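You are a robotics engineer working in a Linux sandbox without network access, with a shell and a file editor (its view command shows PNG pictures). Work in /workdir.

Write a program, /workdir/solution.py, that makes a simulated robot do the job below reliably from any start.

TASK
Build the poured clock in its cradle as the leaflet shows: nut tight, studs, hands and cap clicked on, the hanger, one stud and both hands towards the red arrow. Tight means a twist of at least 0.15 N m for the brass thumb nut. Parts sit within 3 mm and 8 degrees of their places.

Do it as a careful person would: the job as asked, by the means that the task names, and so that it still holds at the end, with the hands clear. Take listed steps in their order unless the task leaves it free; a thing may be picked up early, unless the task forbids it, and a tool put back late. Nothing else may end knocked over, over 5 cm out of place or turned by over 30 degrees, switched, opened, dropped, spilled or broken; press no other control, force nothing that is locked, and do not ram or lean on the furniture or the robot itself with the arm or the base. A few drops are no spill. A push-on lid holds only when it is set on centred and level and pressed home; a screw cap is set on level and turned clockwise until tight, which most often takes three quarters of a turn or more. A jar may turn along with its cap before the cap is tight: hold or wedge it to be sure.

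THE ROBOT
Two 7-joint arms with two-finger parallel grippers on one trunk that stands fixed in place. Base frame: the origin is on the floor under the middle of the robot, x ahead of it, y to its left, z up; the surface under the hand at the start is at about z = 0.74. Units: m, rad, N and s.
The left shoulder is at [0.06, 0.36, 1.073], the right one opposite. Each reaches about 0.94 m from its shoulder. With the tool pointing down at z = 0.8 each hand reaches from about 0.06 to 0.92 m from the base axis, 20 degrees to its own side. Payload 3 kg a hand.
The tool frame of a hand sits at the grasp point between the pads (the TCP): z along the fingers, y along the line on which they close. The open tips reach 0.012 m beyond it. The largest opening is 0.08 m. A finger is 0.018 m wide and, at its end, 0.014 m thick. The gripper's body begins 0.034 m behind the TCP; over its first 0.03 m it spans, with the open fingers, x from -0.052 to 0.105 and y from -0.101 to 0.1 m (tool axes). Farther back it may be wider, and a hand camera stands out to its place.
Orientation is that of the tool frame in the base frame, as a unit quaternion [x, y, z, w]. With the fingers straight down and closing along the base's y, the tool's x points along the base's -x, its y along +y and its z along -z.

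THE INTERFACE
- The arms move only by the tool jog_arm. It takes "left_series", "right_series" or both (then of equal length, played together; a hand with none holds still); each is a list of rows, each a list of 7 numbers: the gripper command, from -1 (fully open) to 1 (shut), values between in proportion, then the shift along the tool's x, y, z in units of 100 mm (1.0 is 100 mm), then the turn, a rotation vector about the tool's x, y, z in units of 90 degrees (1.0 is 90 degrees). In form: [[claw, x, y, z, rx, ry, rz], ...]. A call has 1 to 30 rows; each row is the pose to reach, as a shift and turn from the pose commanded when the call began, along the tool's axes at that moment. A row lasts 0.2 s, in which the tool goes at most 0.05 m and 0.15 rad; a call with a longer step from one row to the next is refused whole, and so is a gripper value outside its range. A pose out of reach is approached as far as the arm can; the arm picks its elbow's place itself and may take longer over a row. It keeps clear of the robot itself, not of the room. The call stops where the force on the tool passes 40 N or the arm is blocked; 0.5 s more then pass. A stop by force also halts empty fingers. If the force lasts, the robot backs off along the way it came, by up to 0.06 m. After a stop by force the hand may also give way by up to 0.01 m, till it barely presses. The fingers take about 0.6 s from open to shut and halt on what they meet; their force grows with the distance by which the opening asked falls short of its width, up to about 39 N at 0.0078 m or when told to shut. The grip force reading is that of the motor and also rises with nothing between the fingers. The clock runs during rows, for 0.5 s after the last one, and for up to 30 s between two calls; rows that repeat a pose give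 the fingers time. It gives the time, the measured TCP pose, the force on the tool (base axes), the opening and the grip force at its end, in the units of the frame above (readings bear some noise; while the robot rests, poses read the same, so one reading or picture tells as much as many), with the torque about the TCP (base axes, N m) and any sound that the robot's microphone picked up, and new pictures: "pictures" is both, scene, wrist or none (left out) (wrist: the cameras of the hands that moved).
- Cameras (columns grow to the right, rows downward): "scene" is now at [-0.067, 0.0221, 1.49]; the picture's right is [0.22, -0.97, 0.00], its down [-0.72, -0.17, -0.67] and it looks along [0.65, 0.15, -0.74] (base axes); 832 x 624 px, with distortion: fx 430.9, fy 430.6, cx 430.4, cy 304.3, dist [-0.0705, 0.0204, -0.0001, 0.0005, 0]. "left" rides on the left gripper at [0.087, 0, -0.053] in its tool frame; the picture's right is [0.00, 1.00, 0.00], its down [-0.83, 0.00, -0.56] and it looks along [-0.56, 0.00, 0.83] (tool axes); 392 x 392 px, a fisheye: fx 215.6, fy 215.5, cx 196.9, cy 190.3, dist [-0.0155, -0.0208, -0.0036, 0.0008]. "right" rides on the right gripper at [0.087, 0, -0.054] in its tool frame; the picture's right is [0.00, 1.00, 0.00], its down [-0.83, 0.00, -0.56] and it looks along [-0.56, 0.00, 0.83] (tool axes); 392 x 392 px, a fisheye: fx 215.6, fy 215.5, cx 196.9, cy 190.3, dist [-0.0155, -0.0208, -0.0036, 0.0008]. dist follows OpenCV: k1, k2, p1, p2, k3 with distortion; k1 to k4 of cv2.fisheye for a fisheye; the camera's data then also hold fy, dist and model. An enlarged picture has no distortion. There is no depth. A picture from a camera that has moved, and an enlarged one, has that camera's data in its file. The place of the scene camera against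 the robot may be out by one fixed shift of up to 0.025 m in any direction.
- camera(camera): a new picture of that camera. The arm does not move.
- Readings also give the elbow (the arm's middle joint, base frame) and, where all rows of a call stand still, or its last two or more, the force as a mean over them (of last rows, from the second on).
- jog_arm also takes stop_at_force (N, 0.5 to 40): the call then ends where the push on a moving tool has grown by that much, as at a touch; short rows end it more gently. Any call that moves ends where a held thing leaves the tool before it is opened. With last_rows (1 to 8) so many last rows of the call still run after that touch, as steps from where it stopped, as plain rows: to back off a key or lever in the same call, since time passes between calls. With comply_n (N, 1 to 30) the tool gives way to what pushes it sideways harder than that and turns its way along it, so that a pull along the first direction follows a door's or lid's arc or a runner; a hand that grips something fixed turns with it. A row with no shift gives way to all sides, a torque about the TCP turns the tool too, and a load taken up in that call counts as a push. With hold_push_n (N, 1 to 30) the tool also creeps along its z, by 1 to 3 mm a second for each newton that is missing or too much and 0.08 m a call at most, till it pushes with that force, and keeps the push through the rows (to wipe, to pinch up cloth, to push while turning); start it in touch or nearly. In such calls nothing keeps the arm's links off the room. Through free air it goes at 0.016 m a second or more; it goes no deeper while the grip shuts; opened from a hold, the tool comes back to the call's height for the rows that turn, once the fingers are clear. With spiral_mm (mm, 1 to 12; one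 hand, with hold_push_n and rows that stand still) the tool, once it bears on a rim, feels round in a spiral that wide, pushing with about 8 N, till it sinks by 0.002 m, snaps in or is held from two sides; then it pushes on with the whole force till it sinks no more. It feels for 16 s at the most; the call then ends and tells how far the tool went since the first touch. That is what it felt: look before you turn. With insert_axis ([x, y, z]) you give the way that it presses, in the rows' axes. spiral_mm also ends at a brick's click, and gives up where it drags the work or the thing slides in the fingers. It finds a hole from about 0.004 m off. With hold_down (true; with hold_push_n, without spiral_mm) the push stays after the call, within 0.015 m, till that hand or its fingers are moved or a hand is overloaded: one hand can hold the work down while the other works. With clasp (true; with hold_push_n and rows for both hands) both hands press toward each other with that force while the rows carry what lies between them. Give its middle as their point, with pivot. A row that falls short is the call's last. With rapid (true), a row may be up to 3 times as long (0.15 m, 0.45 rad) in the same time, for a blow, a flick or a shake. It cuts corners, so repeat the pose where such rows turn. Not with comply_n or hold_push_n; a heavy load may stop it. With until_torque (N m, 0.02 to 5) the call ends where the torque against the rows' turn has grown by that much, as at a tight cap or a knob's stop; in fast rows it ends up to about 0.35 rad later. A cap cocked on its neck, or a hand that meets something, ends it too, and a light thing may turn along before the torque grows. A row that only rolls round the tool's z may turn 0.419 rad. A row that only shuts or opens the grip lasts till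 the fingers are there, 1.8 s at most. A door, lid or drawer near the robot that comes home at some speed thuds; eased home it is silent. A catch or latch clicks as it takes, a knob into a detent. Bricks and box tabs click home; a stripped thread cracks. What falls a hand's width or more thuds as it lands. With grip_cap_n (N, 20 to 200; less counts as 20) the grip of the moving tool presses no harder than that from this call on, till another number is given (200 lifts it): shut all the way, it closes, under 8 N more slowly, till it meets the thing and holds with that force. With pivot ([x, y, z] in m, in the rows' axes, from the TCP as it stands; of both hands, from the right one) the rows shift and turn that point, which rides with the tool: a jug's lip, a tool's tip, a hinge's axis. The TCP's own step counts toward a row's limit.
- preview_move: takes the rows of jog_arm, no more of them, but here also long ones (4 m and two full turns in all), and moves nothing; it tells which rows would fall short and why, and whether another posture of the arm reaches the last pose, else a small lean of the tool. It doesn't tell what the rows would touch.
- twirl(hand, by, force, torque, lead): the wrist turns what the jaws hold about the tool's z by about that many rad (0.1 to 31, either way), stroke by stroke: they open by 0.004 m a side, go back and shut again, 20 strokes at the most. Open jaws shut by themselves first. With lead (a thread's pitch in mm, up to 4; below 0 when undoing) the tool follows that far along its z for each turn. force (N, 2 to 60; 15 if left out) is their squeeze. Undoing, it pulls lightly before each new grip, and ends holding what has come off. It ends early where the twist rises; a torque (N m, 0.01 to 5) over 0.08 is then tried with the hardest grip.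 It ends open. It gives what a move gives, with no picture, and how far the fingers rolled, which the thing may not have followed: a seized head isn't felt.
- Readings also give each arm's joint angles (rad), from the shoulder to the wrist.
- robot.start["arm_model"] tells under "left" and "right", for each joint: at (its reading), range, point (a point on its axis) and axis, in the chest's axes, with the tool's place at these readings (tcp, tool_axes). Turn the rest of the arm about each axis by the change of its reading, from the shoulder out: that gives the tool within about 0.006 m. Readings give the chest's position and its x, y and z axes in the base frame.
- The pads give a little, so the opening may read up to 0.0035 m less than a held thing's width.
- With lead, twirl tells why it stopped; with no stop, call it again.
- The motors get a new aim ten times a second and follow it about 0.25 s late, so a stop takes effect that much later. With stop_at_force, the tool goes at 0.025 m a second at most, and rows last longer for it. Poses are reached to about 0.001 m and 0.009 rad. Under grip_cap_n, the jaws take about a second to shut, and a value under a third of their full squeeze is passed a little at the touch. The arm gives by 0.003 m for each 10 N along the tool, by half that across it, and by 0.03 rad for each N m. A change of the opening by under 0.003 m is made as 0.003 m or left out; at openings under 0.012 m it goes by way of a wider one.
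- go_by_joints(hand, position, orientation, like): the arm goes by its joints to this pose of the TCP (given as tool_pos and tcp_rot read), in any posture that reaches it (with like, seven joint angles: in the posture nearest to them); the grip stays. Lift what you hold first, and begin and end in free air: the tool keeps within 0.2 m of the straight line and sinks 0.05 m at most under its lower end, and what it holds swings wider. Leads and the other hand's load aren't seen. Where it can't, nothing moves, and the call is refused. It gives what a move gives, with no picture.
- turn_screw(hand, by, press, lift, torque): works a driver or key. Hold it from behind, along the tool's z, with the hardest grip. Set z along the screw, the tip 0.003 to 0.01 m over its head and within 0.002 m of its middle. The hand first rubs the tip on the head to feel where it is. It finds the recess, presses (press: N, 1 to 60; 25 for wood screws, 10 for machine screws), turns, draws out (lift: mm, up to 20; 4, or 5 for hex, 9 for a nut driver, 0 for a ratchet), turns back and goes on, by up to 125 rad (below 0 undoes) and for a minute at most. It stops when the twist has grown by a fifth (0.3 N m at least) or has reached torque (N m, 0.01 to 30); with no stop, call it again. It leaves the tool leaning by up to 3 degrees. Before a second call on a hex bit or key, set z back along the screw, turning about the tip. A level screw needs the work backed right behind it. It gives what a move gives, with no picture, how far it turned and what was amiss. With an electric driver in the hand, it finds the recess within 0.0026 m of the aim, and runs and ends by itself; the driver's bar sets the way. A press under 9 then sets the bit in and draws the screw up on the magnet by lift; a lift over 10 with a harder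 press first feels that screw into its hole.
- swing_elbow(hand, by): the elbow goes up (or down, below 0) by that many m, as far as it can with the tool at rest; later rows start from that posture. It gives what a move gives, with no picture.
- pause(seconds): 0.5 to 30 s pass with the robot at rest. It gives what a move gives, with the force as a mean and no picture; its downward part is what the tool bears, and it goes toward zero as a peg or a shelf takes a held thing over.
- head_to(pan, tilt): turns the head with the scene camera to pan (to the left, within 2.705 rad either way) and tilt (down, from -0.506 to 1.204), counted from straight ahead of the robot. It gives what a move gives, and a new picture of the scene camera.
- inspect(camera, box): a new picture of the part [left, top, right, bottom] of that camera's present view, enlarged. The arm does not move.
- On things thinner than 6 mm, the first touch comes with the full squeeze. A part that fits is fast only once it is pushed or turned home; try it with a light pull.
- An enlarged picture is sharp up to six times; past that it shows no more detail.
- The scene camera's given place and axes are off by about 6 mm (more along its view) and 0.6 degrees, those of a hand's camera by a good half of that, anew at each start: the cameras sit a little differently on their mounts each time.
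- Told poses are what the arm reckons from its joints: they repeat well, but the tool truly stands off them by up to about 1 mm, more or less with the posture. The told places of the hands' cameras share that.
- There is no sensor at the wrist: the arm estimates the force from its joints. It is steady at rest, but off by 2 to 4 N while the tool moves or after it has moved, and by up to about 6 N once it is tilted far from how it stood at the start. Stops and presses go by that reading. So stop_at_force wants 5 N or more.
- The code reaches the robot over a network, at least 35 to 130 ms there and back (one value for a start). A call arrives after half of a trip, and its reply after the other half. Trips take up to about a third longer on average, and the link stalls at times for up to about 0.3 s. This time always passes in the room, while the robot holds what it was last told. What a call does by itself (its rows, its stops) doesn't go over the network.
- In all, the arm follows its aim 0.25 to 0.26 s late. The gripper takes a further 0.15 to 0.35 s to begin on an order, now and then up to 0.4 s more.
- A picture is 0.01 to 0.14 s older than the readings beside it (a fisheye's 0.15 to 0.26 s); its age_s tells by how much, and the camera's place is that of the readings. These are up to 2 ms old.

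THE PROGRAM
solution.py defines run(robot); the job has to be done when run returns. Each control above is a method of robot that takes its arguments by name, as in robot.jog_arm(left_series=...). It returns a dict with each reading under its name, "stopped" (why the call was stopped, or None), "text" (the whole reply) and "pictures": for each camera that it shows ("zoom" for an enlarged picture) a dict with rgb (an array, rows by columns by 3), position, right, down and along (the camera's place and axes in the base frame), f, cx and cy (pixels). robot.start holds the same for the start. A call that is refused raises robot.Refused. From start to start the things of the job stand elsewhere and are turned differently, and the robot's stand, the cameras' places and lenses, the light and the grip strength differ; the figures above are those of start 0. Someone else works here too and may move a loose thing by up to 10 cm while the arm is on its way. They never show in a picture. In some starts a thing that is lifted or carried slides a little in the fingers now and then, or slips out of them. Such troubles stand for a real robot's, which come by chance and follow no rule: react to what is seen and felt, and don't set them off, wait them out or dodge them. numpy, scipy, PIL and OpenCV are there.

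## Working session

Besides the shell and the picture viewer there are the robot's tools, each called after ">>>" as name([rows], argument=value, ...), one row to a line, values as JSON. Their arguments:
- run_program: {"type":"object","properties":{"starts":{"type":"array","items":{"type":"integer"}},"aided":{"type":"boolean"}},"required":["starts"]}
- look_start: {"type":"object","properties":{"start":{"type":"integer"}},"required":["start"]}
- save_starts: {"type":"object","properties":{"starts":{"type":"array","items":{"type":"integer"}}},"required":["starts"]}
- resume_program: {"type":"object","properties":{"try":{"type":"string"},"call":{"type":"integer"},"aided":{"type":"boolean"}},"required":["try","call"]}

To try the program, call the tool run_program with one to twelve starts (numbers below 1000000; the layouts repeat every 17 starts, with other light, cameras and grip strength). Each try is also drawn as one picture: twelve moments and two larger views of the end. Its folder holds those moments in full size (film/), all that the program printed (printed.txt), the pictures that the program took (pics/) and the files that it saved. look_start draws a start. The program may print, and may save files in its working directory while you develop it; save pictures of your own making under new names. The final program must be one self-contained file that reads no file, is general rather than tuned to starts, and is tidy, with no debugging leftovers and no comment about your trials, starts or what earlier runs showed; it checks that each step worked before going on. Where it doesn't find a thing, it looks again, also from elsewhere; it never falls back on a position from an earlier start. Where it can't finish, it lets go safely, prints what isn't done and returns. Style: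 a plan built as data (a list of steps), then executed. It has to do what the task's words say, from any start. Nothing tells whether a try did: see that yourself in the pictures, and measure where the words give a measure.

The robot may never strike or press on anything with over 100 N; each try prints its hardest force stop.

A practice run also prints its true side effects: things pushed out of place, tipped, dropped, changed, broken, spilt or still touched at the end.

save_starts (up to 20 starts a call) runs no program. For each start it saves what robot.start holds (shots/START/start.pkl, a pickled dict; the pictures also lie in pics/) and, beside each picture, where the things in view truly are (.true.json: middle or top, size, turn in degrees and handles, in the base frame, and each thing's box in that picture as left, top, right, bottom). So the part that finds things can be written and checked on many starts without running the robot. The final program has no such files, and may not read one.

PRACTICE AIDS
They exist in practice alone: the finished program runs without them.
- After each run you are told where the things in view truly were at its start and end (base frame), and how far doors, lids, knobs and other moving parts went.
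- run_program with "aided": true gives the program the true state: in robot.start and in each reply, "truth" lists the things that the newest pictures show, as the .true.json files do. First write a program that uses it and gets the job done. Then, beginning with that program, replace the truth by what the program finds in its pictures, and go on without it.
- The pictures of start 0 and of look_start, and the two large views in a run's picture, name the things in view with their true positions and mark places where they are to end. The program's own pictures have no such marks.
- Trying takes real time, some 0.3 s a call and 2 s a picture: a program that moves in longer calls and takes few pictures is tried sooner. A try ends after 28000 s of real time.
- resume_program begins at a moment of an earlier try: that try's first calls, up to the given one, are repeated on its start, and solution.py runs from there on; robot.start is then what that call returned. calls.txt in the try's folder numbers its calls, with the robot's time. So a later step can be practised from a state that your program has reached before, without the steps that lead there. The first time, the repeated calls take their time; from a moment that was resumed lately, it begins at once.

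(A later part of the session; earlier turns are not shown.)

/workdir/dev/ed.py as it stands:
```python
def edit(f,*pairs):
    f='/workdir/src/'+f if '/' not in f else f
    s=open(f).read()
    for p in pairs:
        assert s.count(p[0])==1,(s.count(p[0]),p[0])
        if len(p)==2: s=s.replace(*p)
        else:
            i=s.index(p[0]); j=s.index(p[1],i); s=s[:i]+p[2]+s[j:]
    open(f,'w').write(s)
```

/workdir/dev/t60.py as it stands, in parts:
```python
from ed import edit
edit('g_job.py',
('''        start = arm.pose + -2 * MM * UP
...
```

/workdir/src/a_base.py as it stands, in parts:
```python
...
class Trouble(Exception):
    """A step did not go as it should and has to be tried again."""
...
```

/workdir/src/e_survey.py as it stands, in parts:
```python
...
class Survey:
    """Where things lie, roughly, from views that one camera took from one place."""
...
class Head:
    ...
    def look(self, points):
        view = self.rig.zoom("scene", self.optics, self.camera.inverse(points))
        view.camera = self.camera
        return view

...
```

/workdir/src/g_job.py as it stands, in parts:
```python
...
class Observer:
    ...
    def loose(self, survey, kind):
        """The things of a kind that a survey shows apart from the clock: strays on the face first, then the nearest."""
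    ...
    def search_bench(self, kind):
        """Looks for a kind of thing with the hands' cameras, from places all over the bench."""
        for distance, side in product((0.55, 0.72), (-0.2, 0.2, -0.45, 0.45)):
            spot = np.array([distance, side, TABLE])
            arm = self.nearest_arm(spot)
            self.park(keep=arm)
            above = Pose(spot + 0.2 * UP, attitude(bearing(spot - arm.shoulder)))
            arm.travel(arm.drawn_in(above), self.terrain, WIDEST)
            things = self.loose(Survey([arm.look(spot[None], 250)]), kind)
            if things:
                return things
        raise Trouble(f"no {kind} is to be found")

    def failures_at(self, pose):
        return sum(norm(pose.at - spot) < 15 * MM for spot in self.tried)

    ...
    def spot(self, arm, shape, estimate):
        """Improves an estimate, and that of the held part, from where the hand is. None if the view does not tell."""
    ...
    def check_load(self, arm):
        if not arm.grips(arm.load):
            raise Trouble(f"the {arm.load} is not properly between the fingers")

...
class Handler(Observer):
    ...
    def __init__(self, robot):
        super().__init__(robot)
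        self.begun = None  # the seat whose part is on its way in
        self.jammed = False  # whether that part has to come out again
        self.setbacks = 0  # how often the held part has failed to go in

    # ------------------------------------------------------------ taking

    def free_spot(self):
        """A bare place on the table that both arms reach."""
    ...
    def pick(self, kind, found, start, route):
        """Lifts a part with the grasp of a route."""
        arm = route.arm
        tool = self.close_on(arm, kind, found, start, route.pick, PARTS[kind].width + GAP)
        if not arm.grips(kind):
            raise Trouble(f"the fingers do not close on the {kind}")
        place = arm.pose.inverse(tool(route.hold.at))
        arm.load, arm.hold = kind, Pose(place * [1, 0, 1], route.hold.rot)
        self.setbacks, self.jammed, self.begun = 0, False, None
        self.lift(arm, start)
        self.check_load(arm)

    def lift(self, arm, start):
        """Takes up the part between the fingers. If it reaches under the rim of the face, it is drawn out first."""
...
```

View /tmp/m.png

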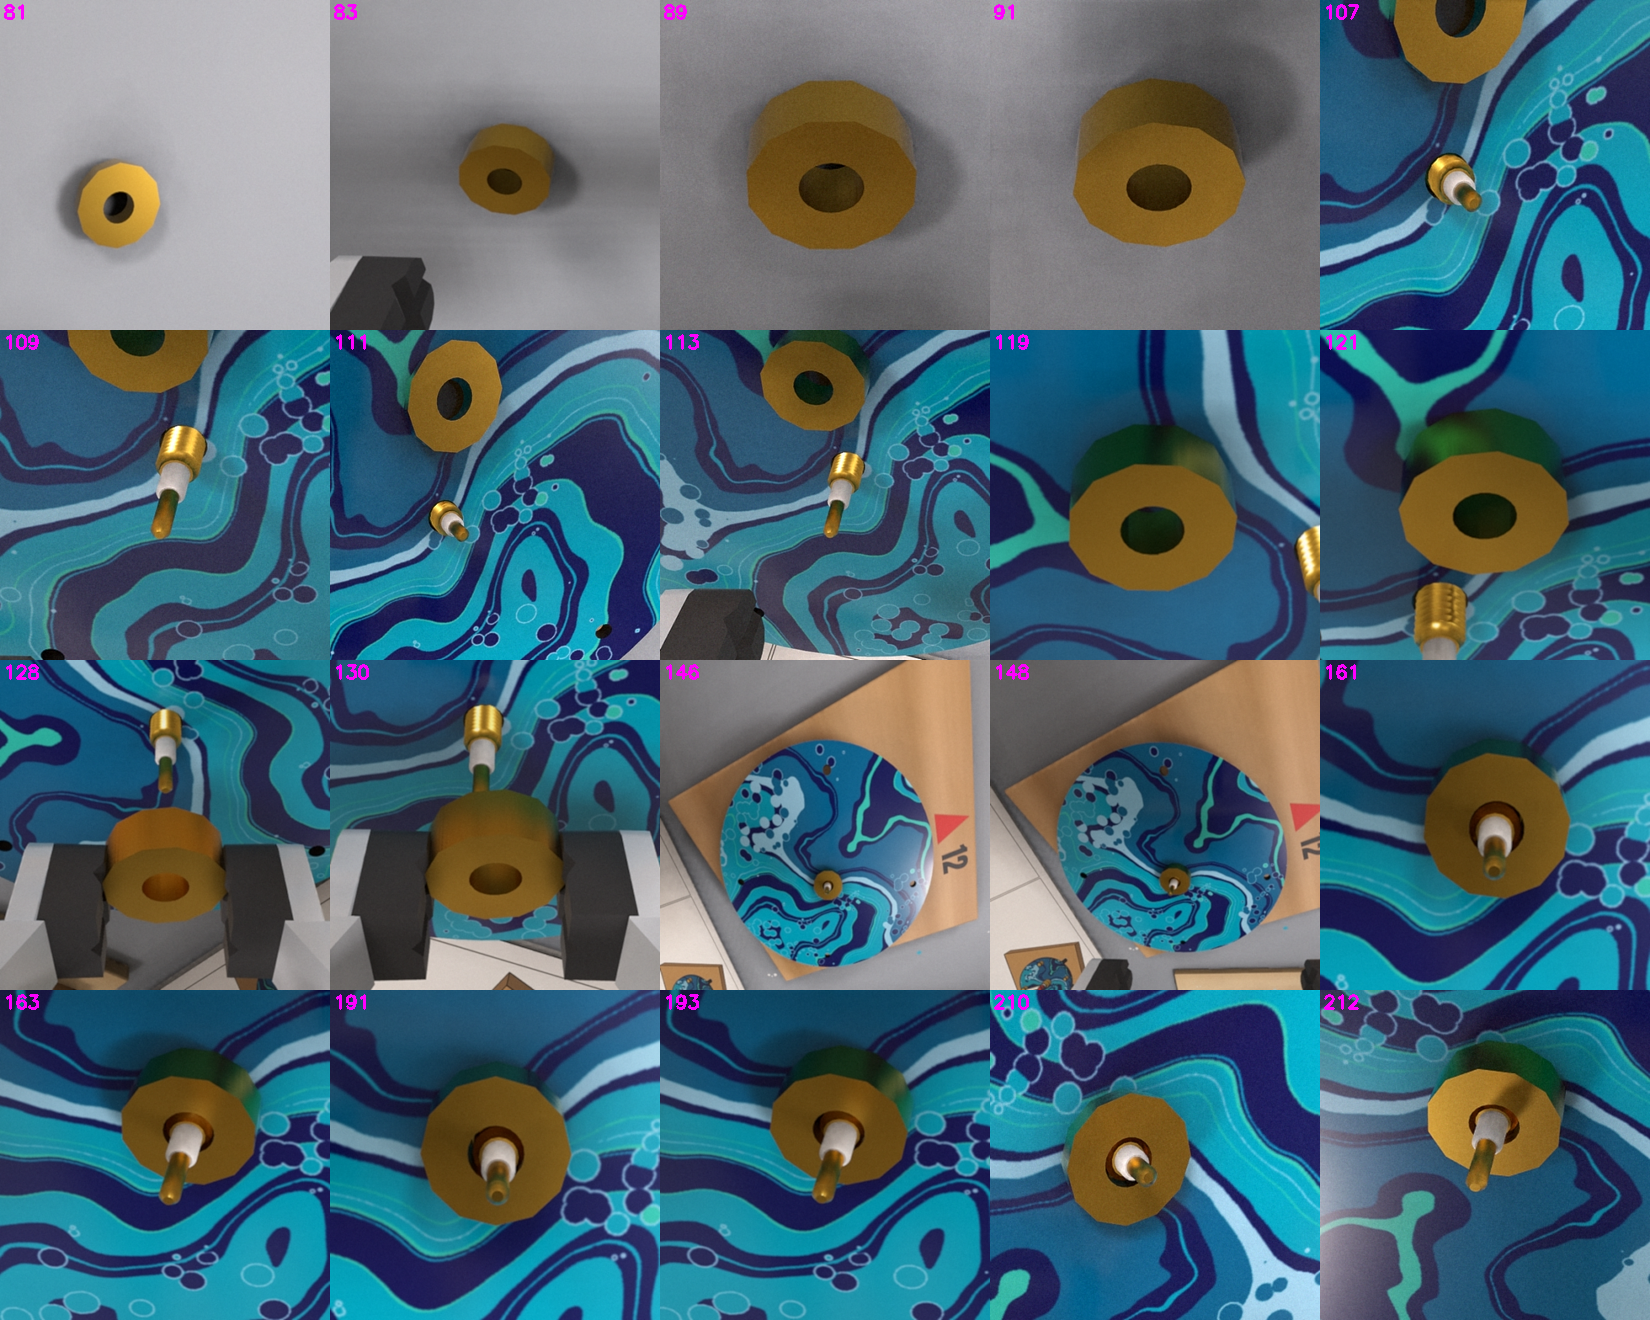

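```bash
cd /workdir; dev/pm 098_start327 5 330 215 217 228 229 232 234 236 241 242 244 246 248 253 256 258 260 268 270 272 280; sed -n 213,262p runs/098_start327/calls.txt | tr '\n' ';'
```

```text
95 95
213 817.0 s jog_arm;214 819.8 s jog_arm;215 819.9 s inspect;216 825.2 s jog_arm;217 825.3 s inspect;218 826.3 s jog_arm;219 827.3 s jog_arm;220 829.2 s jog_arm;221 830.4 s jog_arm;222 831.7 s jog_arm;223 833.5 s jog_arm;224 834.8 s jog_arm;225 841.5 s jog_arm;226 843.5 s jog_arm;227 848.8 s go_by_joints;228 848.9 s inspect;229 848.9 s inspect;230 850.7 s jog_arm;231 857.4 s jog_arm;232 857.5 s inspect;233 861.1 s jog_arm;234 861.2 s inspect;235 863.5 s jog_arm;236 863.6 s inspect;237 866.5 s jog_arm;238 867.9 s jog_arm;239 874.5 s jog_arm;240 875.5 s jog_arm;241 875.6 s inspect;242 875.7 s inspect;243 882.7 s jog_arm;244 882.8 s inspect;245 886.6 s jog_arm;246 886.7 s inspect;247 888.9 s jog_arm;248 889.0 s inspect;249 891.8 s jog_arm;250 893.1 s jog_arm;251 899.8 s jog_arm;252 900.5 s jog_arm;253 900.6 s inspect;254 900.7 s inspect;255 907.7 s jog_arm;256 907.8 s inspect;257 911.4 s jog_arm;258 911.5 s inspect;259 913.9 s jog_arm;260 913.9 s inspect;261 916.4 s jog_arm;262 917.7 s jog_arm;
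```

View /tmp/m.png

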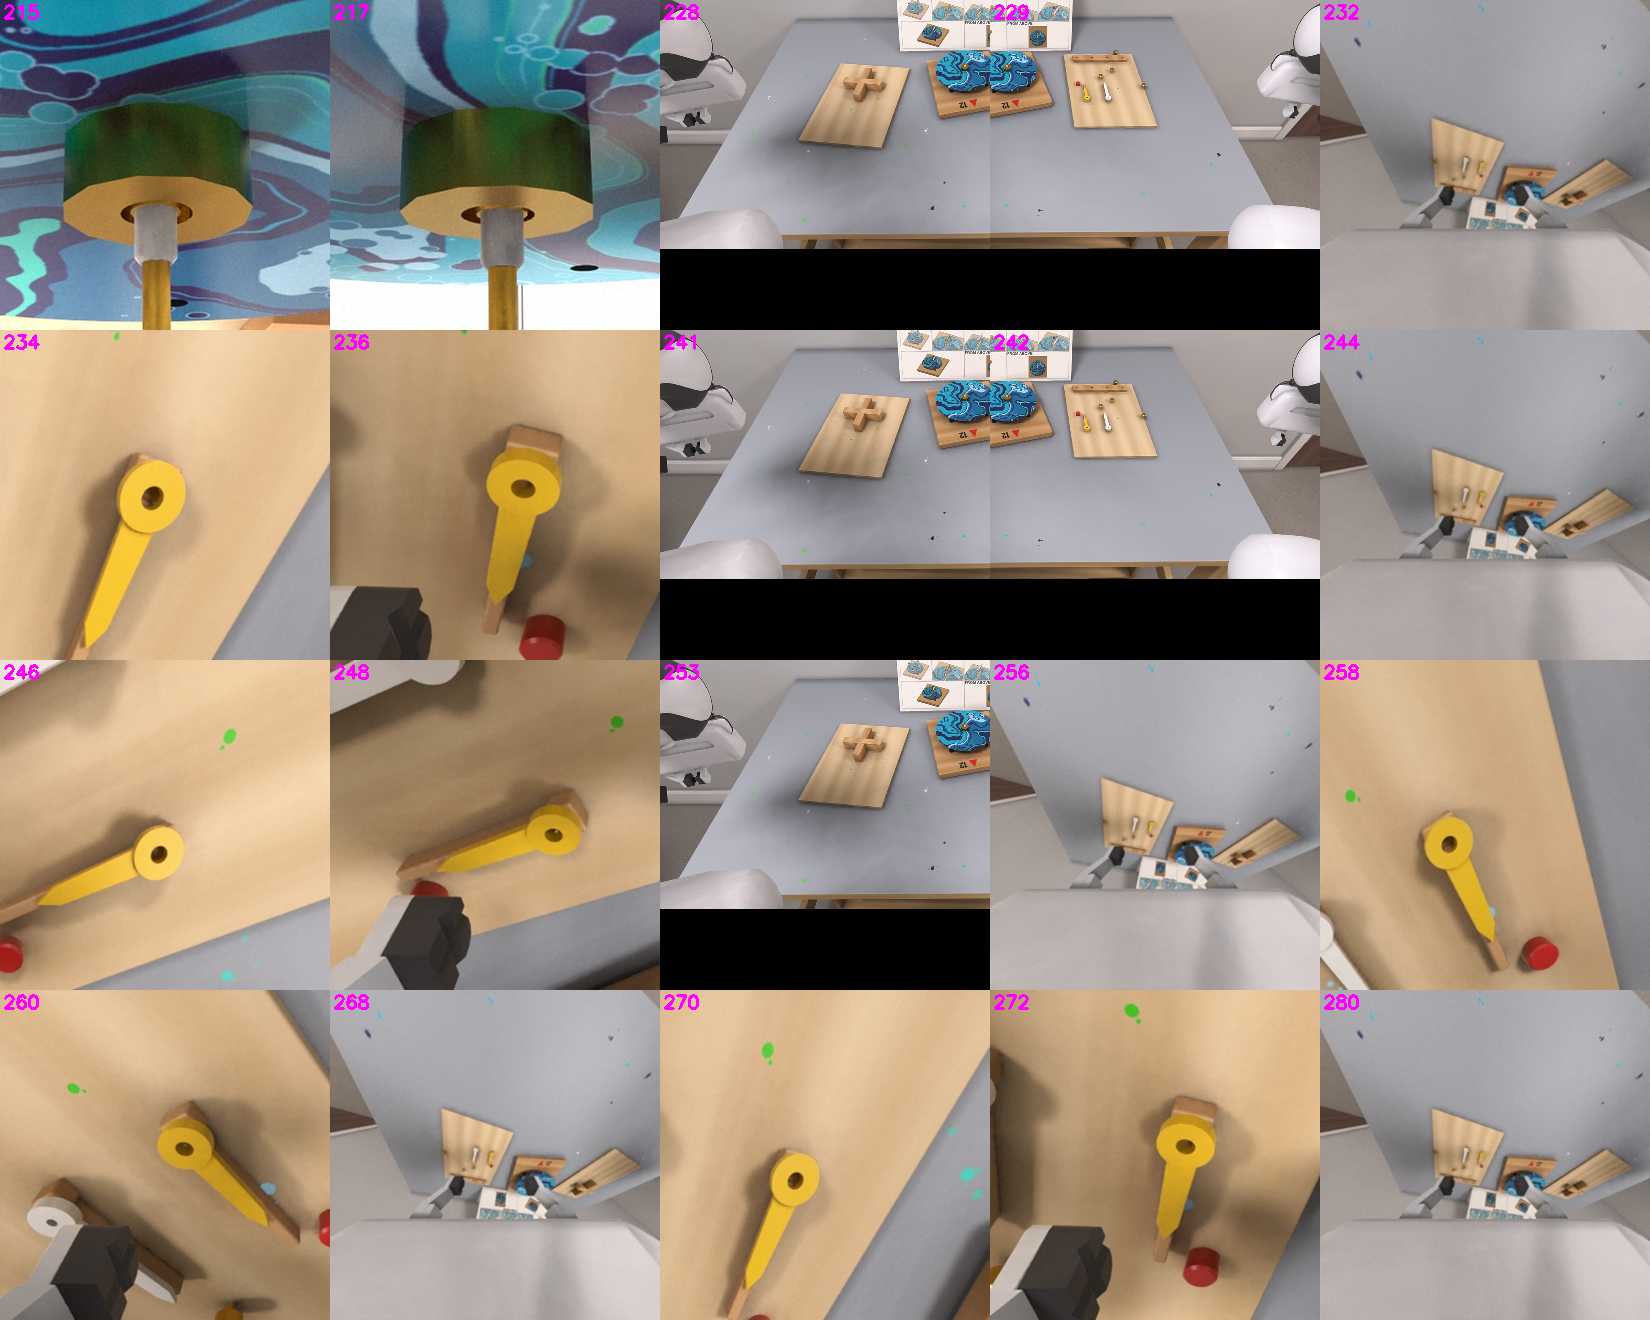

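```bash
cd /workdir/dev; cat > /tmp/e.py <<'EOF'
from ed import edit
edit('g_job.py',
('''        self.setbacks, self.jammed, self.begun = 0, False, None
        self.lift(arm, start)
        self.check_load(arm)
''','''        self.setbacks = 0
        self.lift(arm, start)
        self.check_load(arm)
        self.jammed = False
'''),
('''        for distance, side in product((0.55, 0.72), (-0.2, 0.2, -0.45, 0.45)):
''','''        things = []
        for distance, side in product((0.55, 0.72), (-0.2, 0.2, -0.45, 0.45)):
'''),
('''            things = self.loose(Survey([arm.look(spot[None], 250)]), kind)
            if things:
                return things
        raise Trouble(f"no {kind} is to be found")
''','''            things += self.loose(Survey([arm.look(spot[None], 250)]), kind)
            if any(self.failures_at(pose) < 2 for pose in things):
                break
        if not things:
            raise Trouble(f"no {kind} is to be found")
        return things
'''))
EOF
PYTHONPATH=. python3 /tmp/e.py; cat x_drop.py; cat hook.py; cat lg
```

```text
DROPS={1:1,3:1,4:1,6:1,8:1,9:1,10:1}
@patch(_Job,'carry_out')
def _(old,self,step):
    i=[s is step for s in PLAN].index(True); D['todrop']=DROPS.get(i,0)
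    D.setdefault('rng',np.random.default_rng(int(1e4*sum(D['start']['left_tool_pos']))+SEED))
    return old(self,step) or i>=4
@patch(Arm,'follow')
def _(old,self,poses,openings=None,touching=False,**k):
    if self.load and D.get('todrop') and sys._getframe(2).f_code.co_name=='travel' and len(poses)>8:
        D['todrop']-=1; n=int(D['rng'].integers(1,min(9,len(poses)-5))); kind=self.load; w=min(WIDEST,self.reading('grip_width')+(0.04 if kind=='face' else 0.012))
        self.load=None
        old(self,poses[:n+3],[self.opening]*n+[w]*3,True); self.take_measured(); D['dropped']=1; D['kind']=kind
        log(f"   DROP {kind} at {ts(self.pose)}")
        raise Trouble(f"the {kind} was dropped")
    return old(self,poses,openings,touching,**k)
SEED=12


# ---- dev only
import pickle, builtins, time, traceback, os, io, sys, copy
np.set_printoptions(precision=4, suppress=True, linewidth=250)
_log=open('log.txt','w'); os.makedirs('obs',exist_ok=True)
D=dict(calls=0,obs=0,quiet=0,truth={},t0=time.time(),views=[])
def log(*a): builtins.print(*a,file=_log,flush=True)
def print(*a): builtins.print(*a); log('>>>',*a)
def ps(p): return f"{(p.at*1000).round(1)} yaw {p.yaw/DEG:.1f} tilt {p.tilt/DEG:.1f}"
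def ts(p): return f"{(p.at*1000).round(1)} hd {wrap(bearing(p.rot[:,1])-np.pi/2)/DEG:.0f} ln {np.arcsin(p.rot[2,0])/DEG:.0f} rl {np.arcsin(p.rot[2,1])/DEG:.0f}"
def who():
    f=sys._getframe(2); out=[]
    while f:
        n=f.f_code.co_name
        if n not in ('follow','call','zoom','wrapped','run','carry_out','<module>','_','<lambda>','<listcomp>','<genexpr>','move') and f.f_code.co_filename==who.__code__.co_filename: out.append(n)
        f=f.f_back
    return '<'.join(out[:2])
def patch(obj,name):
    def deco(fn):
        old=obj[name] if isinstance(obj,dict) else getattr(obj,name)
        def wrapped(*a,**k): return fn(old,*a,**k)
        if isinstance(obj,dict): obj[name]=wrapped
        else: setattr(obj,name,wrapped)
    return deco
@patch(Rig,'call')
def _(old,self,control,**k):
    D['calls']+=1; r=old(self,control,**k); D['last']=r
    for t in r.get('truth') or []: D['truth'].setdefault(D['calls'],[]).append(t)
    if control not in('inspect','camera'):
        side=k.get('hand') or ('left' if 'left_series' in k else 'right'); arm=self.arms[side=='right']
        extra=(r['stopped'] or '')[:60]+' '+str(r.get('heard') or '')+(f" rolled {r.get('fingers rolled')} M{r[side+'_moment']}" if control=='twirl' else '')
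        log(f"{D['calls']} {r['time']:.0f}s {who().replace('_<','')} {side[0]} {ts(arm.pose)} F{arm.force.round(0)} w{arm.reading('grip_width')*1000:.1f} {extra}"+(f" J{np.round(arm.reading('joint angles'),1)} e{arm.reading('elbow')[2]:.2f}" if 'travel' in who() or control=='go_by_joints' else ''))
        for l in r['text'].split('\n'):
            if 'out of reach' in l or 'left the' in l or 'slid' in l or 'slip' in l: log('   !!',l)
    return r
def overlay(view,shape,pose,tag):
    im=cv2.resize(np.nan_to_num(view.rgb,nan=90).clip(0,255).astype(np.uint8),None,fx=1.5,fy=1.5,interpolation=cv2.INTER_CUBIC)
    for p in view.project(view.outline(shape,pose,6).points):
        if abs(p).max()<3000: cv2.circle(im,tuple(((p+0.5)*1.5-0.5).round().astype(int).tolist()),1,(0,255,0),-1)
    cv2.putText(im,tag,(3,20),0,0.7,(255,0,255),2); cv2.imwrite(f"obs/{D['obs']:03d}.jpg",im[...,::-1]); D['obs']+=1
def near_truth(pose):
    if not D['truth']: return ''
    T=D['truth'][max(D['truth'])]
    if max(D['truth'])<D['calls']: return ''
    T=sorted((t for t in T if 'board' not in t['name'] and 'leaf' not in t['name']),key=lambda t:norm(np.array(t['centre'])-pose.at))[:2]
    return ' || '+' '.join(f"{t['name'].split()[-2 if 'hand' in t['name'] else -1]}{(np.array(t['centre'])*1000).round().astype(int).tolist()}y{wrap((t['yaw']+90)*DEG)/DEG:.0f}t{t['tilt']}" for t in T)
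def record(views,shape,first,e):
    if SAVE: pickle.dump(([dict(rgb=np.nan_to_num(v.rgb,nan=0).round().clip(0,255).astype(np.uint8),cam=(v.camera.at,v.camera.rot),f=v.focal,m=v.middle) for v in views],shape,[(g.pose.at,g.pose.rot,g.cov) for g in first]),open(f"obs/{D['obs']:03d}.pkl",'wb'))
@patch(globals(),'observe')
def _(old,view,shape,est,**k):
    e=old(view,shape,est,**k)
    if not D['quiet']:
        log(f"   obs{D['obs']} {who().replace('_<','')} s{e.support:.2f} {ps(e.pose)} d{((e.pose.at-est.pose.at)*1000).round(1)}{near_truth(e.pose) if e.pose.at[2]>.5 else ''}"); record([view],shape,[est],e); overlay(view,shape,e.pose,f"{D['obs']} {e.support:.2f}")
    return e
@patch(globals(),'likeliest')
def _(old,views,shape,guesses):
    D['quiet']+=1
    try: e=old(views,shape,guesses)
    finally: D['quiet']-=1
    log(f"   obs{D['obs']} {who().replace('_<','')} s{e.support:.2f} {ps(e.pose)} d{((e.pose.at-guesses[0].pose.at)*1000).round(1)}{near_truth(e.pose)}"); record(views,shape,guesses,e)
    for v in views: overlay(v,shape,e.pose,f"{D['obs']} {e.support:.2f}")
    return e
@patch(View,'is_dazzled')
def _(old,*a):
    r=old(*a)
    if r: log('   dazzled')
    return r
@patch(globals(),'plan_route')
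def _(old,arms,terrain,part,start,goals,leans):
    t=time.time(); r=old(arms,terrain,part,start,goals,leans)
    log(f"   route {time.time()-t:.1f}s",'none' if not r else f"{r.arm.side} cost {r.cost:.2f} mid {(r.hold(part.middle)*1000).round(1)} pick {ts(r.pick)} place {ts(r.place)}"); return r
@patch(Head,'refresh')
def _(old,self):
    old(self); S=self.survey
    log('   survey',' '.join(f"{k[:3]}:{','.join(str((p.at[:2]*1000).round().astype(int).tolist()) for p in v)}" for k,v in S.things.items() if v).replace(', ',' '))
    im=np.nan_to_num(np.fmax.reduce([v.sample(BENCH) for v in self.views])).clip(0,255).astype(np.uint8)
    cv2.imwrite(f"obs/survey{D['calls']:04d}.jpg",im[::-1,::-1,::-1],[cv2.IMWRITE_JPEG_QUALITY,97,cv2.IMWRITE_JPEG_SAMPLING_FACTOR,cv2.IMWRITE_JPEG_SAMPLING_FACTOR_111111 if hasattr(cv2,'IMWRITE_JPEG_SAMPLING_FACTOR_111111') else cv2.IMWRITE_JPEG_SAMPLING_FACTOR_444])
    T={str(t['centre']):t for c in (D['calls']-1,D['calls']) for t in D['truth'].get(c,[])}
    pickle.dump((S.eye,list(T.values())),open(f"obs/survey{D['calls']:04d}.pkl",'wb'))
    if D.pop('dropped',0): log('   TRUE',' '.join(f"{t['name'].split()[-2 if 'hand' in t['name'] else -1]}{(np.array(t['centre'])*1000).round().astype(int).tolist()}y{wrap((t['yaw']+90)*DEG)/DEG:.0f}t{t['tilt']}" for t in T.values() if D['kind'] in t['name']))
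@patch(Job,'read_skew')
def _(old,self,*a):
    r=old(self,*a); log(f"   skew {self.skew/DEG:.1f} (clock yaw {self.clock.yaw/DEG:.1f})"); return r
SEATS=[None]+[st.seats[0] for st in PLAN[1:4]]+STUD_HOLES+[st.seats[0] for st in PLAN[8:]]
def dump(o,f):
    def enc(o):
        if isinstance(o,Seat): return ('@seat',SEATS.index(o))
        if isinstance(o,Pose): return ('@pose',o.at,o.rot)
        if isinstance(o,list): return [enc(x) for x in o]
        if isinstance(o,dict) and all(isinstance(x,Pose) for x in o.values()): return {k:enc(x) for k,x in o.items()}
        return o
    j=o; pickle.dump(dict(start=D['start'],calls=D['calls'],job={k:enc(v) for k,v in vars(j).items() if k not in('rig','arms','head','terrain')},heights=cv2.imencode('.png',((j.terrain.heights-TABLE)*10000).astype(np.uint16))[1],
        arms=[{k:enc(v) for k,v in vars(a).items() if k in('aim','doubt','samples','lens','opening','load','hold')} for a in j.arms],
        head=j.head and {k:enc(v) for k,v in vars(j.head).items() if k in('lessons','optics','told','camera')}),open(f,'wb'))
def restore(robot,f):
    s=pickle.load(open(f,'rb'))
    def dec(o):
        if isinstance(o,tuple) and o and isinstance(o[0],str): return SEATS[o[1]] if o[0]=='@seat' else Pose(o[1],o[2])
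        if isinstance(o,dict) and 'rgb' not in o and 'cradle' not in o: return {k:dec(x) for k,x in o.items()}
        return [dec(x) for x in o] if isinstance(o,list) else o
    class Fake: start=s['start']
    j=Job(Fake); j.rig.robot=robot; D['start']=s['start']; D['calls']=s['calls']
    j.rig.readings=robot.start if 'left_tool_pos' in robot.start else j.rig.call('pause',seconds=0.5)
    vars(j).update({k:dec(v) for k,v in s['job'].items()}); j.terrain=Terrain(cv2.imdecode(s['heights'],-1)[-740:]/10000+TABLE)
    for a,v in zip(j.arms,s['arms']): vars(a).update({k:dec(x) for k,x in v.items()})
    for a in j.arms:
        if norm(a.aim.at-a.pose.at)>0.004: a.take_measured(); a.opening=a.reading('grip_width')
    if s['head']: j.head=Head.__new__(Head); vars(j.head).update({k:dec(v) for k,v in s['head'].items()},rig=j.rig)
    return j
_Job=Job
@patch(Job,'carry_out')
def _(old,self,step):
    i=[s is step for s in PLAN].index(True)
    if i<FIRST or i>LAST: return True
    dump(self,f'state{i}.pkl'); log(f"=== step {i} at call {D['calls']} real {time.time()-D['t0']:.0f}s: {step.text}"); return old(self,step)
_run=run
def run(robot):
    global Job
    D['robot']=robot; D['start']=dict(robot.start)
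    if RESUME: j=restore(robot,f'/workdir/runs/{RESUME}/state{FIRST}.pkl'); Job=lambda r:j
    try: _run(robot)
    except Exception: print(traceback.format_exc()[-1500:])
    log(f"=== end at call {D['calls']} real {time.time()-D['t0']:.0f}s")
#!/bin/bash
# lg RUN [FIRSTSTEP [LASTSTEP]] : compact log
d=$(ls -d /workdir/runs/*$1* | tail -1)
sed -n "/=== step ${2:-[0-9]*} /,/=== step $((${3:-98}+1)) /p" $d/log.txt | grep -v "s travel\|s rise\|s grip\|s let_go\|s park\|s press${X:+\|$X}" | sed 's/stopped in row [0-9]* ([a-z]* hand): the force on the tool changed.*/TOUCH/; s/  */ /g; s/\[ /[/g; s/-0\b/0/g; s/\. /,/g; s/\.\]/]/g; s/identify<measure/ident/; s/check_load/load/; s/ tilt / t/; s/ yaw / y/' | cut -c1-${W:-150}
```

```bash
cd /workdir; cat src/d_arm.py
```

```text
# ---------------------------------------------------------------- the arms

TIP, PALM = 12.3 * MM, -34 * MM  # where the fingers end and begin, along the tool
WIDEST = 0.08
FULL_STRETCH = 0.715  # from the shoulder to the wrist
BODY = np.vstack([  # points on a hand
    block([-16, 0, 16], range(-85, 86, 17), [-34]), block(range(-32, 33, 16), range(-102, 103, 17), [-39]),
    block([-32, 32], [-102, 102], [-65, -90]), block([-54], range(-45, 46, 15), [-46, -90]),
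    block([50, 67, 84, 101], range(-36, 37, 18), [-50]), block([101], [-36, 0, 36], [-90]),
    drum(75, -140, -200, -260, count=10)])


def finger_points(width, opening):
    """Points all over the fingers on their way between two openings (tool frame)."""
    return np.vstack([block(np.linspace(-9, 9, 5), side * np.linspace(width / 2 / MM, opening / 2 / MM + thick, 6), [z])
                      for side in (-1, 1) for z, thick in ((TIP / MM, 14), (3, 15), (-6, 17), (-20, 25))])


def finger_solids(opening):
    """What the fingers hide from their camera (tool frame)."""
    return [block([-x, x], side * (opening / 2 / MM + np.array(ys)), zs) for side in (-1, 1)
            for x, ys, zs in ((10.5, [0.5, 13], [-7, 10.5]), (13, [3, 28], [-45, -4]))]


class Chain:
    """The joints of one arm, to tell which poses it reaches."""

    def __init__(self, model, chest):
        self.rest = np.array(model["at"])
        self.low, self.high = np.array(model["range"]).T
        self.axes = np.array(model["axis"]) @ chest.rot.T
        self.points = chest(model["point"])
        self.tool = chest @ Pose(model["tcp"], np.array(model["tool_axes"]).T)

    def forward(self, joints):
        """The tool's pose at these joint angles, and the Jacobian there."""
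        moved, points, axes = Pose(), [], []
        for point, axis, angle in zip(self.points, self.axes, joints - self.rest):
            points.append(moved(point))
            axes.append(moved.rot @ axis)
            rot = turn(*axis * angle)
            moved = moved @ Pose(point - rot @ point, rot)
        tool = moved @ self.tool
        return tool, np.hstack([np.cross(axes, tool.at - points), axes]).T

    def solve(self, pose, joints, rounds):
        """Joint angles for a pose, starting from the given ones, and by how much they miss it."""
        for _ in range(rounds):
            tool, jacobian = self.forward(joints)
            error = np.r_[pose.at - tool.at, rotvec(pose.rot @ tool.rot.T)]
            inverse = jacobian.T @ np.linalg.inv(jacobian @ jacobian.T + 1e-4 * np.eye(6))
            ease = np.maximum(0, self.low + 0.3 - joints) - np.maximum(0, joints - self.high + 0.3)
            step = inverse @ error + 0.3 * (ease - inverse @ jacobian @ ease)
            joints = np.clip(joints + step * min(1, 0.4 / (abs(step).max() + 1e-9)), self.low, self.high)
        return joints, norm(error[:3]) + 0.1 * norm(error[3:])


class Arm:
    """One arm with its gripper. It keeps track of the commanded pose, from which rows are counted."""

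    def __init__(self, rig, side):
        self.rig, self.side = rig, side
        start = rig.robot.start
        self.chain = Chain(start["arm_model"][side], Pose(start["chest position"], np.array(start["chest axes"]).T))
        self.shoulder = self.chain.points[0]
        rest = self.chain.tool
        self.middle_twist = (bearing(-rest.rot[:, 0]) - bearing(rest.at - self.shoulder) + self.chain.axes[6, 2]
                             * ((self.chain.low[6] + self.chain.high[6]) / 2 - self.chain.rest[6]))
        outward = np.sign(self.shoulder[1])
        self.parking = Pose([0.34, outward * 0.5, TABLE + 0.27], attitude(outward * 15 * DEG))
        self.home = self.posture(self.parking)[0]
        for _ in range(8):  # the elbow is to lean outward a little, which keeps it out of the head's view
            self.home = self.chain.solve(self.parking, np.r_[-0.28, self.home[1:]], 10)[0]
        self.optics = start["pictures"][side]
        self.lens = self.pose.inverse @ View(self.optics).camera
        self.opening, self.load, self.hold = self.reading("grip_width"), None, None
        self.take_measured()

    def reading(self, name):
        return self.rig.readings[f"{self.side}_{name}"]

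    @property
    def pose(self):
        return Pose(self.reading("tool_pos"), Rotation.from_quat(self.reading("tcp_rot")).as_matrix())

    @property
    def force(self):
        return np.array(self.reading("ft_force"))

    @property
    def is_parked(self):
        return norm(self.aim.at - self.parking.at) < 0.02

    def grips(self, kind):
        """Tells whether the fingers stand as they do with such a part between them."""
        part = PARTS[kind]
        return abs(self.reading("grip_width") + MM - (part.height if kind == "face" else part.width)) < 2.5 * MM

    def take_measured(self):
        self.aim, self.doubt, self.samples = self.pose, np.inf, 0

    def polar(self, pose):
        """A pose as distance, azimuth, height, twist and swing about this shoulder."""
        offset = pose.at - self.shoulder
        rot = turn(z=-bearing(offset)) @ pose.rot @ DOWN
        swing = np.cross(UP, rot[:, 2])
        swing *= np.arctan2(norm(swing), rot[2, 2]) / max(norm(swing), 1e-9)
        twist = self.middle_twist + wrap(bearing(turn(*-swing) @ rot[:, 0]) - self.middle_twist)
        return np.array([norm(offset[:2]), bearing(offset), offset[2], twist, *swing[:2]])

    def arc(self, start, end, count, pull_in=0.0):
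        """Poses from one to the other that stay within the range of the wrist."""
        first, last = self.polar(start), self.polar(end)
        poses = []
        for share in np.linspace(0, 1, count + 1)[1:]:
            distance, azimuth, height, twist, *swing = first + (last - first) * share
            place = self.shoulder + (distance - pull_in * np.sin(np.pi * share)) * level(azimuth) + height * UP
            poses.append(Pose(place, turn(z=azimuth) @ turn(*swing) @ attitude(twist)))
        return poses

    def stretch(self, pose):
        x, y, z = pose.inverse(self.shoulder)
        return np.hypot(np.hypot(x, y) - 0.088, z + 0.207)

    def strain(self, pose):
        """How awkward a pose is for this arm: near 0 when easy, infinite when out of reach."""
        stretch, twist = self.stretch(pose), abs(self.polar(pose)[3] - self.middle_twist)
        if stretch > FULL_STRETCH or twist > 158 * DEG:
            return np.inf
        return (max(0, stretch - 0.68) / 0.025) ** 2 + (max(0, twist - 110 * DEG) / (45 * DEG)) ** 2

    def posture(self, pose):
        """The joint angles with which the arm gets to a pose from its first one, and by how much they miss it."""
        joints = self.chain.rest
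        for between in self.arc(self.chain.tool, pose, 5):
            joints, _ = self.chain.solve(between, joints, 3)
        return self.chain.solve(pose, joints, 12)

    def reaches(self, pose):
        if np.isinf(self.strain(pose)):
            return False
        joints, miss = self.posture(pose)
        return miss < 2 * MM and min((joints - self.chain.low).min(), (self.chain.high - joints).min()) > 0.12

    def follow(self, poses, openings=None, touching=False, **options):
        """Goes through the poses, a row for each, and returns the last reply."""
        rows = list(zip(poses, openings or [self.opening] * len(poses)))
        travelled = norm(poses[-1].at - self.aim.at)
        while rows:
            count = 15 if len(rows) > 15 and norm(np.ptp([self.polar(pose)[3] for pose, _ in rows[:30]])) > 2.5 else 30
            batch, rows = rows[:count], rows[count:]
            series = []
            for pose, opening in batch:
                step = self.aim.inverse @ pose
                series.append([float(np.clip(1 - 2 * opening / WIDEST, -1, 1)), *(10 * step.at).tolist(),
                               *(rotvec(step.rot) / (90 * DEG)).tolist()])
            reply = self.rig.call("jog_arm", **{f"{self.side}_series": series}, **options)
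            self.aim, self.opening = batch[-1]
            if reply["stopped"]:
                self.take_measured()
                if self.load and "left the tool" in reply["stopped"]:
                    kind, self.load = self.load, None
                    raise Trouble(f"the {kind} has slipped out of the fingers")
                if not touching:
                    raise Trouble(f"the {self.side} arm was stopped: {reply['stopped']}")
                return reply
        if not touching:
            self.settle(travelled)
        return reply

    def settle(self, travelled):
        """In free air the measured pose scatters about the commanded one, so it corrects the account."""
        measured = self.pose
        miss, twist = measured.at - self.aim.at, rotvec(measured.rot @ self.aim.rot.T)
        if np.isfinite(self.doubt) and (norm(miss) > 6 * MM or norm(twist) > 2 * DEG):
            self.take_measured()
            raise FellShort(f"the {self.side} arm fell short")
        self.samples = min(self.samples + 1, 6)
        self.doubt = min(self.doubt, 1.0) + (0.003 * travelled) ** 2
        gain = self.doubt / (self.doubt + (0.45 * MM) ** 2)
        self.doubt *= 1 - gain
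        self.aim = Pose(self.aim.at + gain * miss, turn(*twist / self.samples) @ self.aim.rot)

    def line(self, start, end, step):
        swing = rotvec(end.rot @ start.rot.T)
        count = int(max(norm(end.at - start.at) / step, norm(swing) / min(0.12, 5 * step))) + 1
        return [Pose(start.at + (end.at - start.at) * share, turn(*swing * share) @ start.rot)
                for share in np.linspace(0, 1, count + 1)[1:]]

    def move(self, pose, opening=None, step=0.03, rest=1, **options):
        """Goes straight to a pose and stays there for some rows."""
        self.opening = self.opening if opening is None else opening
        return self.follow(self.line(self.aim, pose, step) + [pose] * rest, **options)

    def grip(self, opening, **options):
        self.move(self.aim, opening, rest=0, **options)

    def clear(self, pose, terrain):
        """Tells whether the hand and its load stay well above everything in this pose."""
        return terrain.clearance(pose(np.vstack([BODY, finger_points(0, WIDEST), *self.carried()])), 20) > 12 * MM

    def drawn_in(self, pose):
        """The pose, or one nearer to the shoulder if it is too far."""
        while self.stretch(pose) > FULL_STRETCH:
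            pose += -2 * MM * level(bearing(pose.at - self.shoulder))
        return pose

    def travel(self, pose, terrain, opening=None):
        """Goes up, over and down to a pose, as low as the things on the way allow."""
        for pull_in, height in product((0, 0.08), TABLE + np.array([0.07, 0.1, 0.13, 0.17, 0.22, 0.28])):
            start, end = (self.drawn_in(stop + max(0, height - stop.at[2]) * UP) for stop in (self.aim, pose))
            distance, azimuth, rise, twist, *swing = abs(self.polar(end) - self.polar(start))
            count = max((np.hypot(distance + np.pi * pull_in, rise) + 0.9 * azimuth) / 0.04,
                        (azimuth + twist + norm(swing)) / 0.13)
            way = self.arc(start, end, int(count) + 1, pull_in)
            if all(self.clear(between, terrain) for between in [start] + way):
                break
        if opening is not None and abs(opening - self.opening) > MM:
            self.move(start, rest=0)
            self.opening = opening
        self.follow(self.line(self.aim, start, 0.03) + way + self.line(end, pose, 0.03) + [pose] * 3)

    def park(self, terrain, opening=None):
        """Goes out of the way. The joints stay as steep leans have wound them, so they are set back."""
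        try:
            self.travel(self.parking, terrain, opening)
        except FellShort:
            self.move(self.aim + (self.parking.at[2] - self.aim.at[2]) * UP, touching=True)
        if abs(self.reading("joint angles") - self.home).max() > 0.35:
            with suppress(Trouble):
                self.rig.call("go_by_joints", hand=self.side, position=self.parking.at.tolist(),
                              orientation=Rotation.from_matrix(self.parking.rot).as_quat().tolist(),
                              like=self.home.tolist())
            self.take_measured()

    def lower(self, pose, slow=8 * MM, force=5):
        """Goes down to a pose, feeling its way at the end, and returns how far above it the tool stopped."""
        if self.aim.at[2] > pose.at[2] + slow + MM:
            self.move(pose + slow * UP, step=0.01, rest=0)
        self.move(pose, step=1.5 * MM, touching=True, stop_at_force=force)
        return self.pose.at[2] - pose.at[2]

    def rise(self, height, way=UP):
        self.move(Pose([*self.aim.at[:2], self.pose.at[2]], self.aim.rot) + height * way, step=8 * MM, rest=0)

    def look(self, points, margin):
        """An enlarged view of these points and the margin (mm) round them, with the fingers ruled out."""
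        view = self.rig.zoom(self.side, self.optics, (self.pose @ self.lens).inverse(padded(points, margin)))
        view.camera = self.pose @ self.lens
        view.blank([self.pose(solid) for solid in finger_solids(self.reading("grip_width"))])
        return view

    def carried(self):
        return [self.hold(solid) for _, solid in PARTS[self.load].shape] if self.load else []

    def calibrate(self):
        """Finds how the camera really sits on the open gripper, from the finger pads in its picture."""
        view = self.rig.zoom(self.side, self.optics, self.lens.inverse(padded(points_of(PADS), 10)))
        view.camera = self.lens
        pads = observe(view, PADS, guess(Pose(), 4, (0.35, 0.01, 0.35)), blur=0.01)
        if pads.support > 0.6:
            self.lens = pads.pose.inverse @ self.lens


class Rig:
    """The robot with its newest readings."""

    def __init__(self, robot):
        self.robot, self.readings, self.snapped = robot, robot.start, False
        self.arms = [Arm(self, "left"), Arm(self, "right")]

    def call(self, control, **arguments):
        """Uses a control of the robot, and notes the readings and whether a part was heard to snap in or pop out."""
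        try:
            reply = getattr(self.robot, control)(**arguments)
        except self.robot.Refused as refusal:
            raise Trouble(f"{control} was refused: {refusal}") from refusal
        if "left_tool_pos" in reply:
            self.readings = reply
        for sound in re.findall("snap|pop", str(reply.get("heard"))):
            self.snapped = sound == "snap"
        return reply

    def zoom(self, camera, optics, points):
        """An enlarged view that takes in these points, given in the camera's own frame."""
        matrix = np.array([[optics["f"], 0, optics["cx"]], [0, optics["fy"], optics["cy"]], [0, 0, 1]])
        project = cv2.fisheye.projectPoints if optics["model"] == "fisheye" else cv2.projectPoints
        ahead = np.maximum(points, [-np.inf, -np.inf, 0.02])[None]
        pixels = project(ahead, np.zeros(3), np.zeros(3), matrix, np.array(optics["dist"]))[0].reshape(-1, 2)
        size = np.array(optics["rgb"].shape[1::-1])
        half = size * np.clip((np.ptp(pixels, axis=0) / size).max(), 1 / 6, 0.9) / 2
        middle = np.clip((pixels.min(0) + pixels.max(0)) / 2, half, size - half)
        box = np.rint([*middle - half, *middle + half]).astype(int).tolist()
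        return View(self.call("inspect", camera=camera, box=box)["pictures"]["zoom"])
```

```bash
cd /workdir; cp -r src dev/backup/src_099; SAVE=0 dev/mk 99; tail -1 solution.py; df -h /workdir | tail -1
```

```text
LAST=99; ATTEMPTS=ATTEMPTS; RESUME=''; FIRST=0; SAVE=0
/dev/vda        252G   24G   58G  29% /
```

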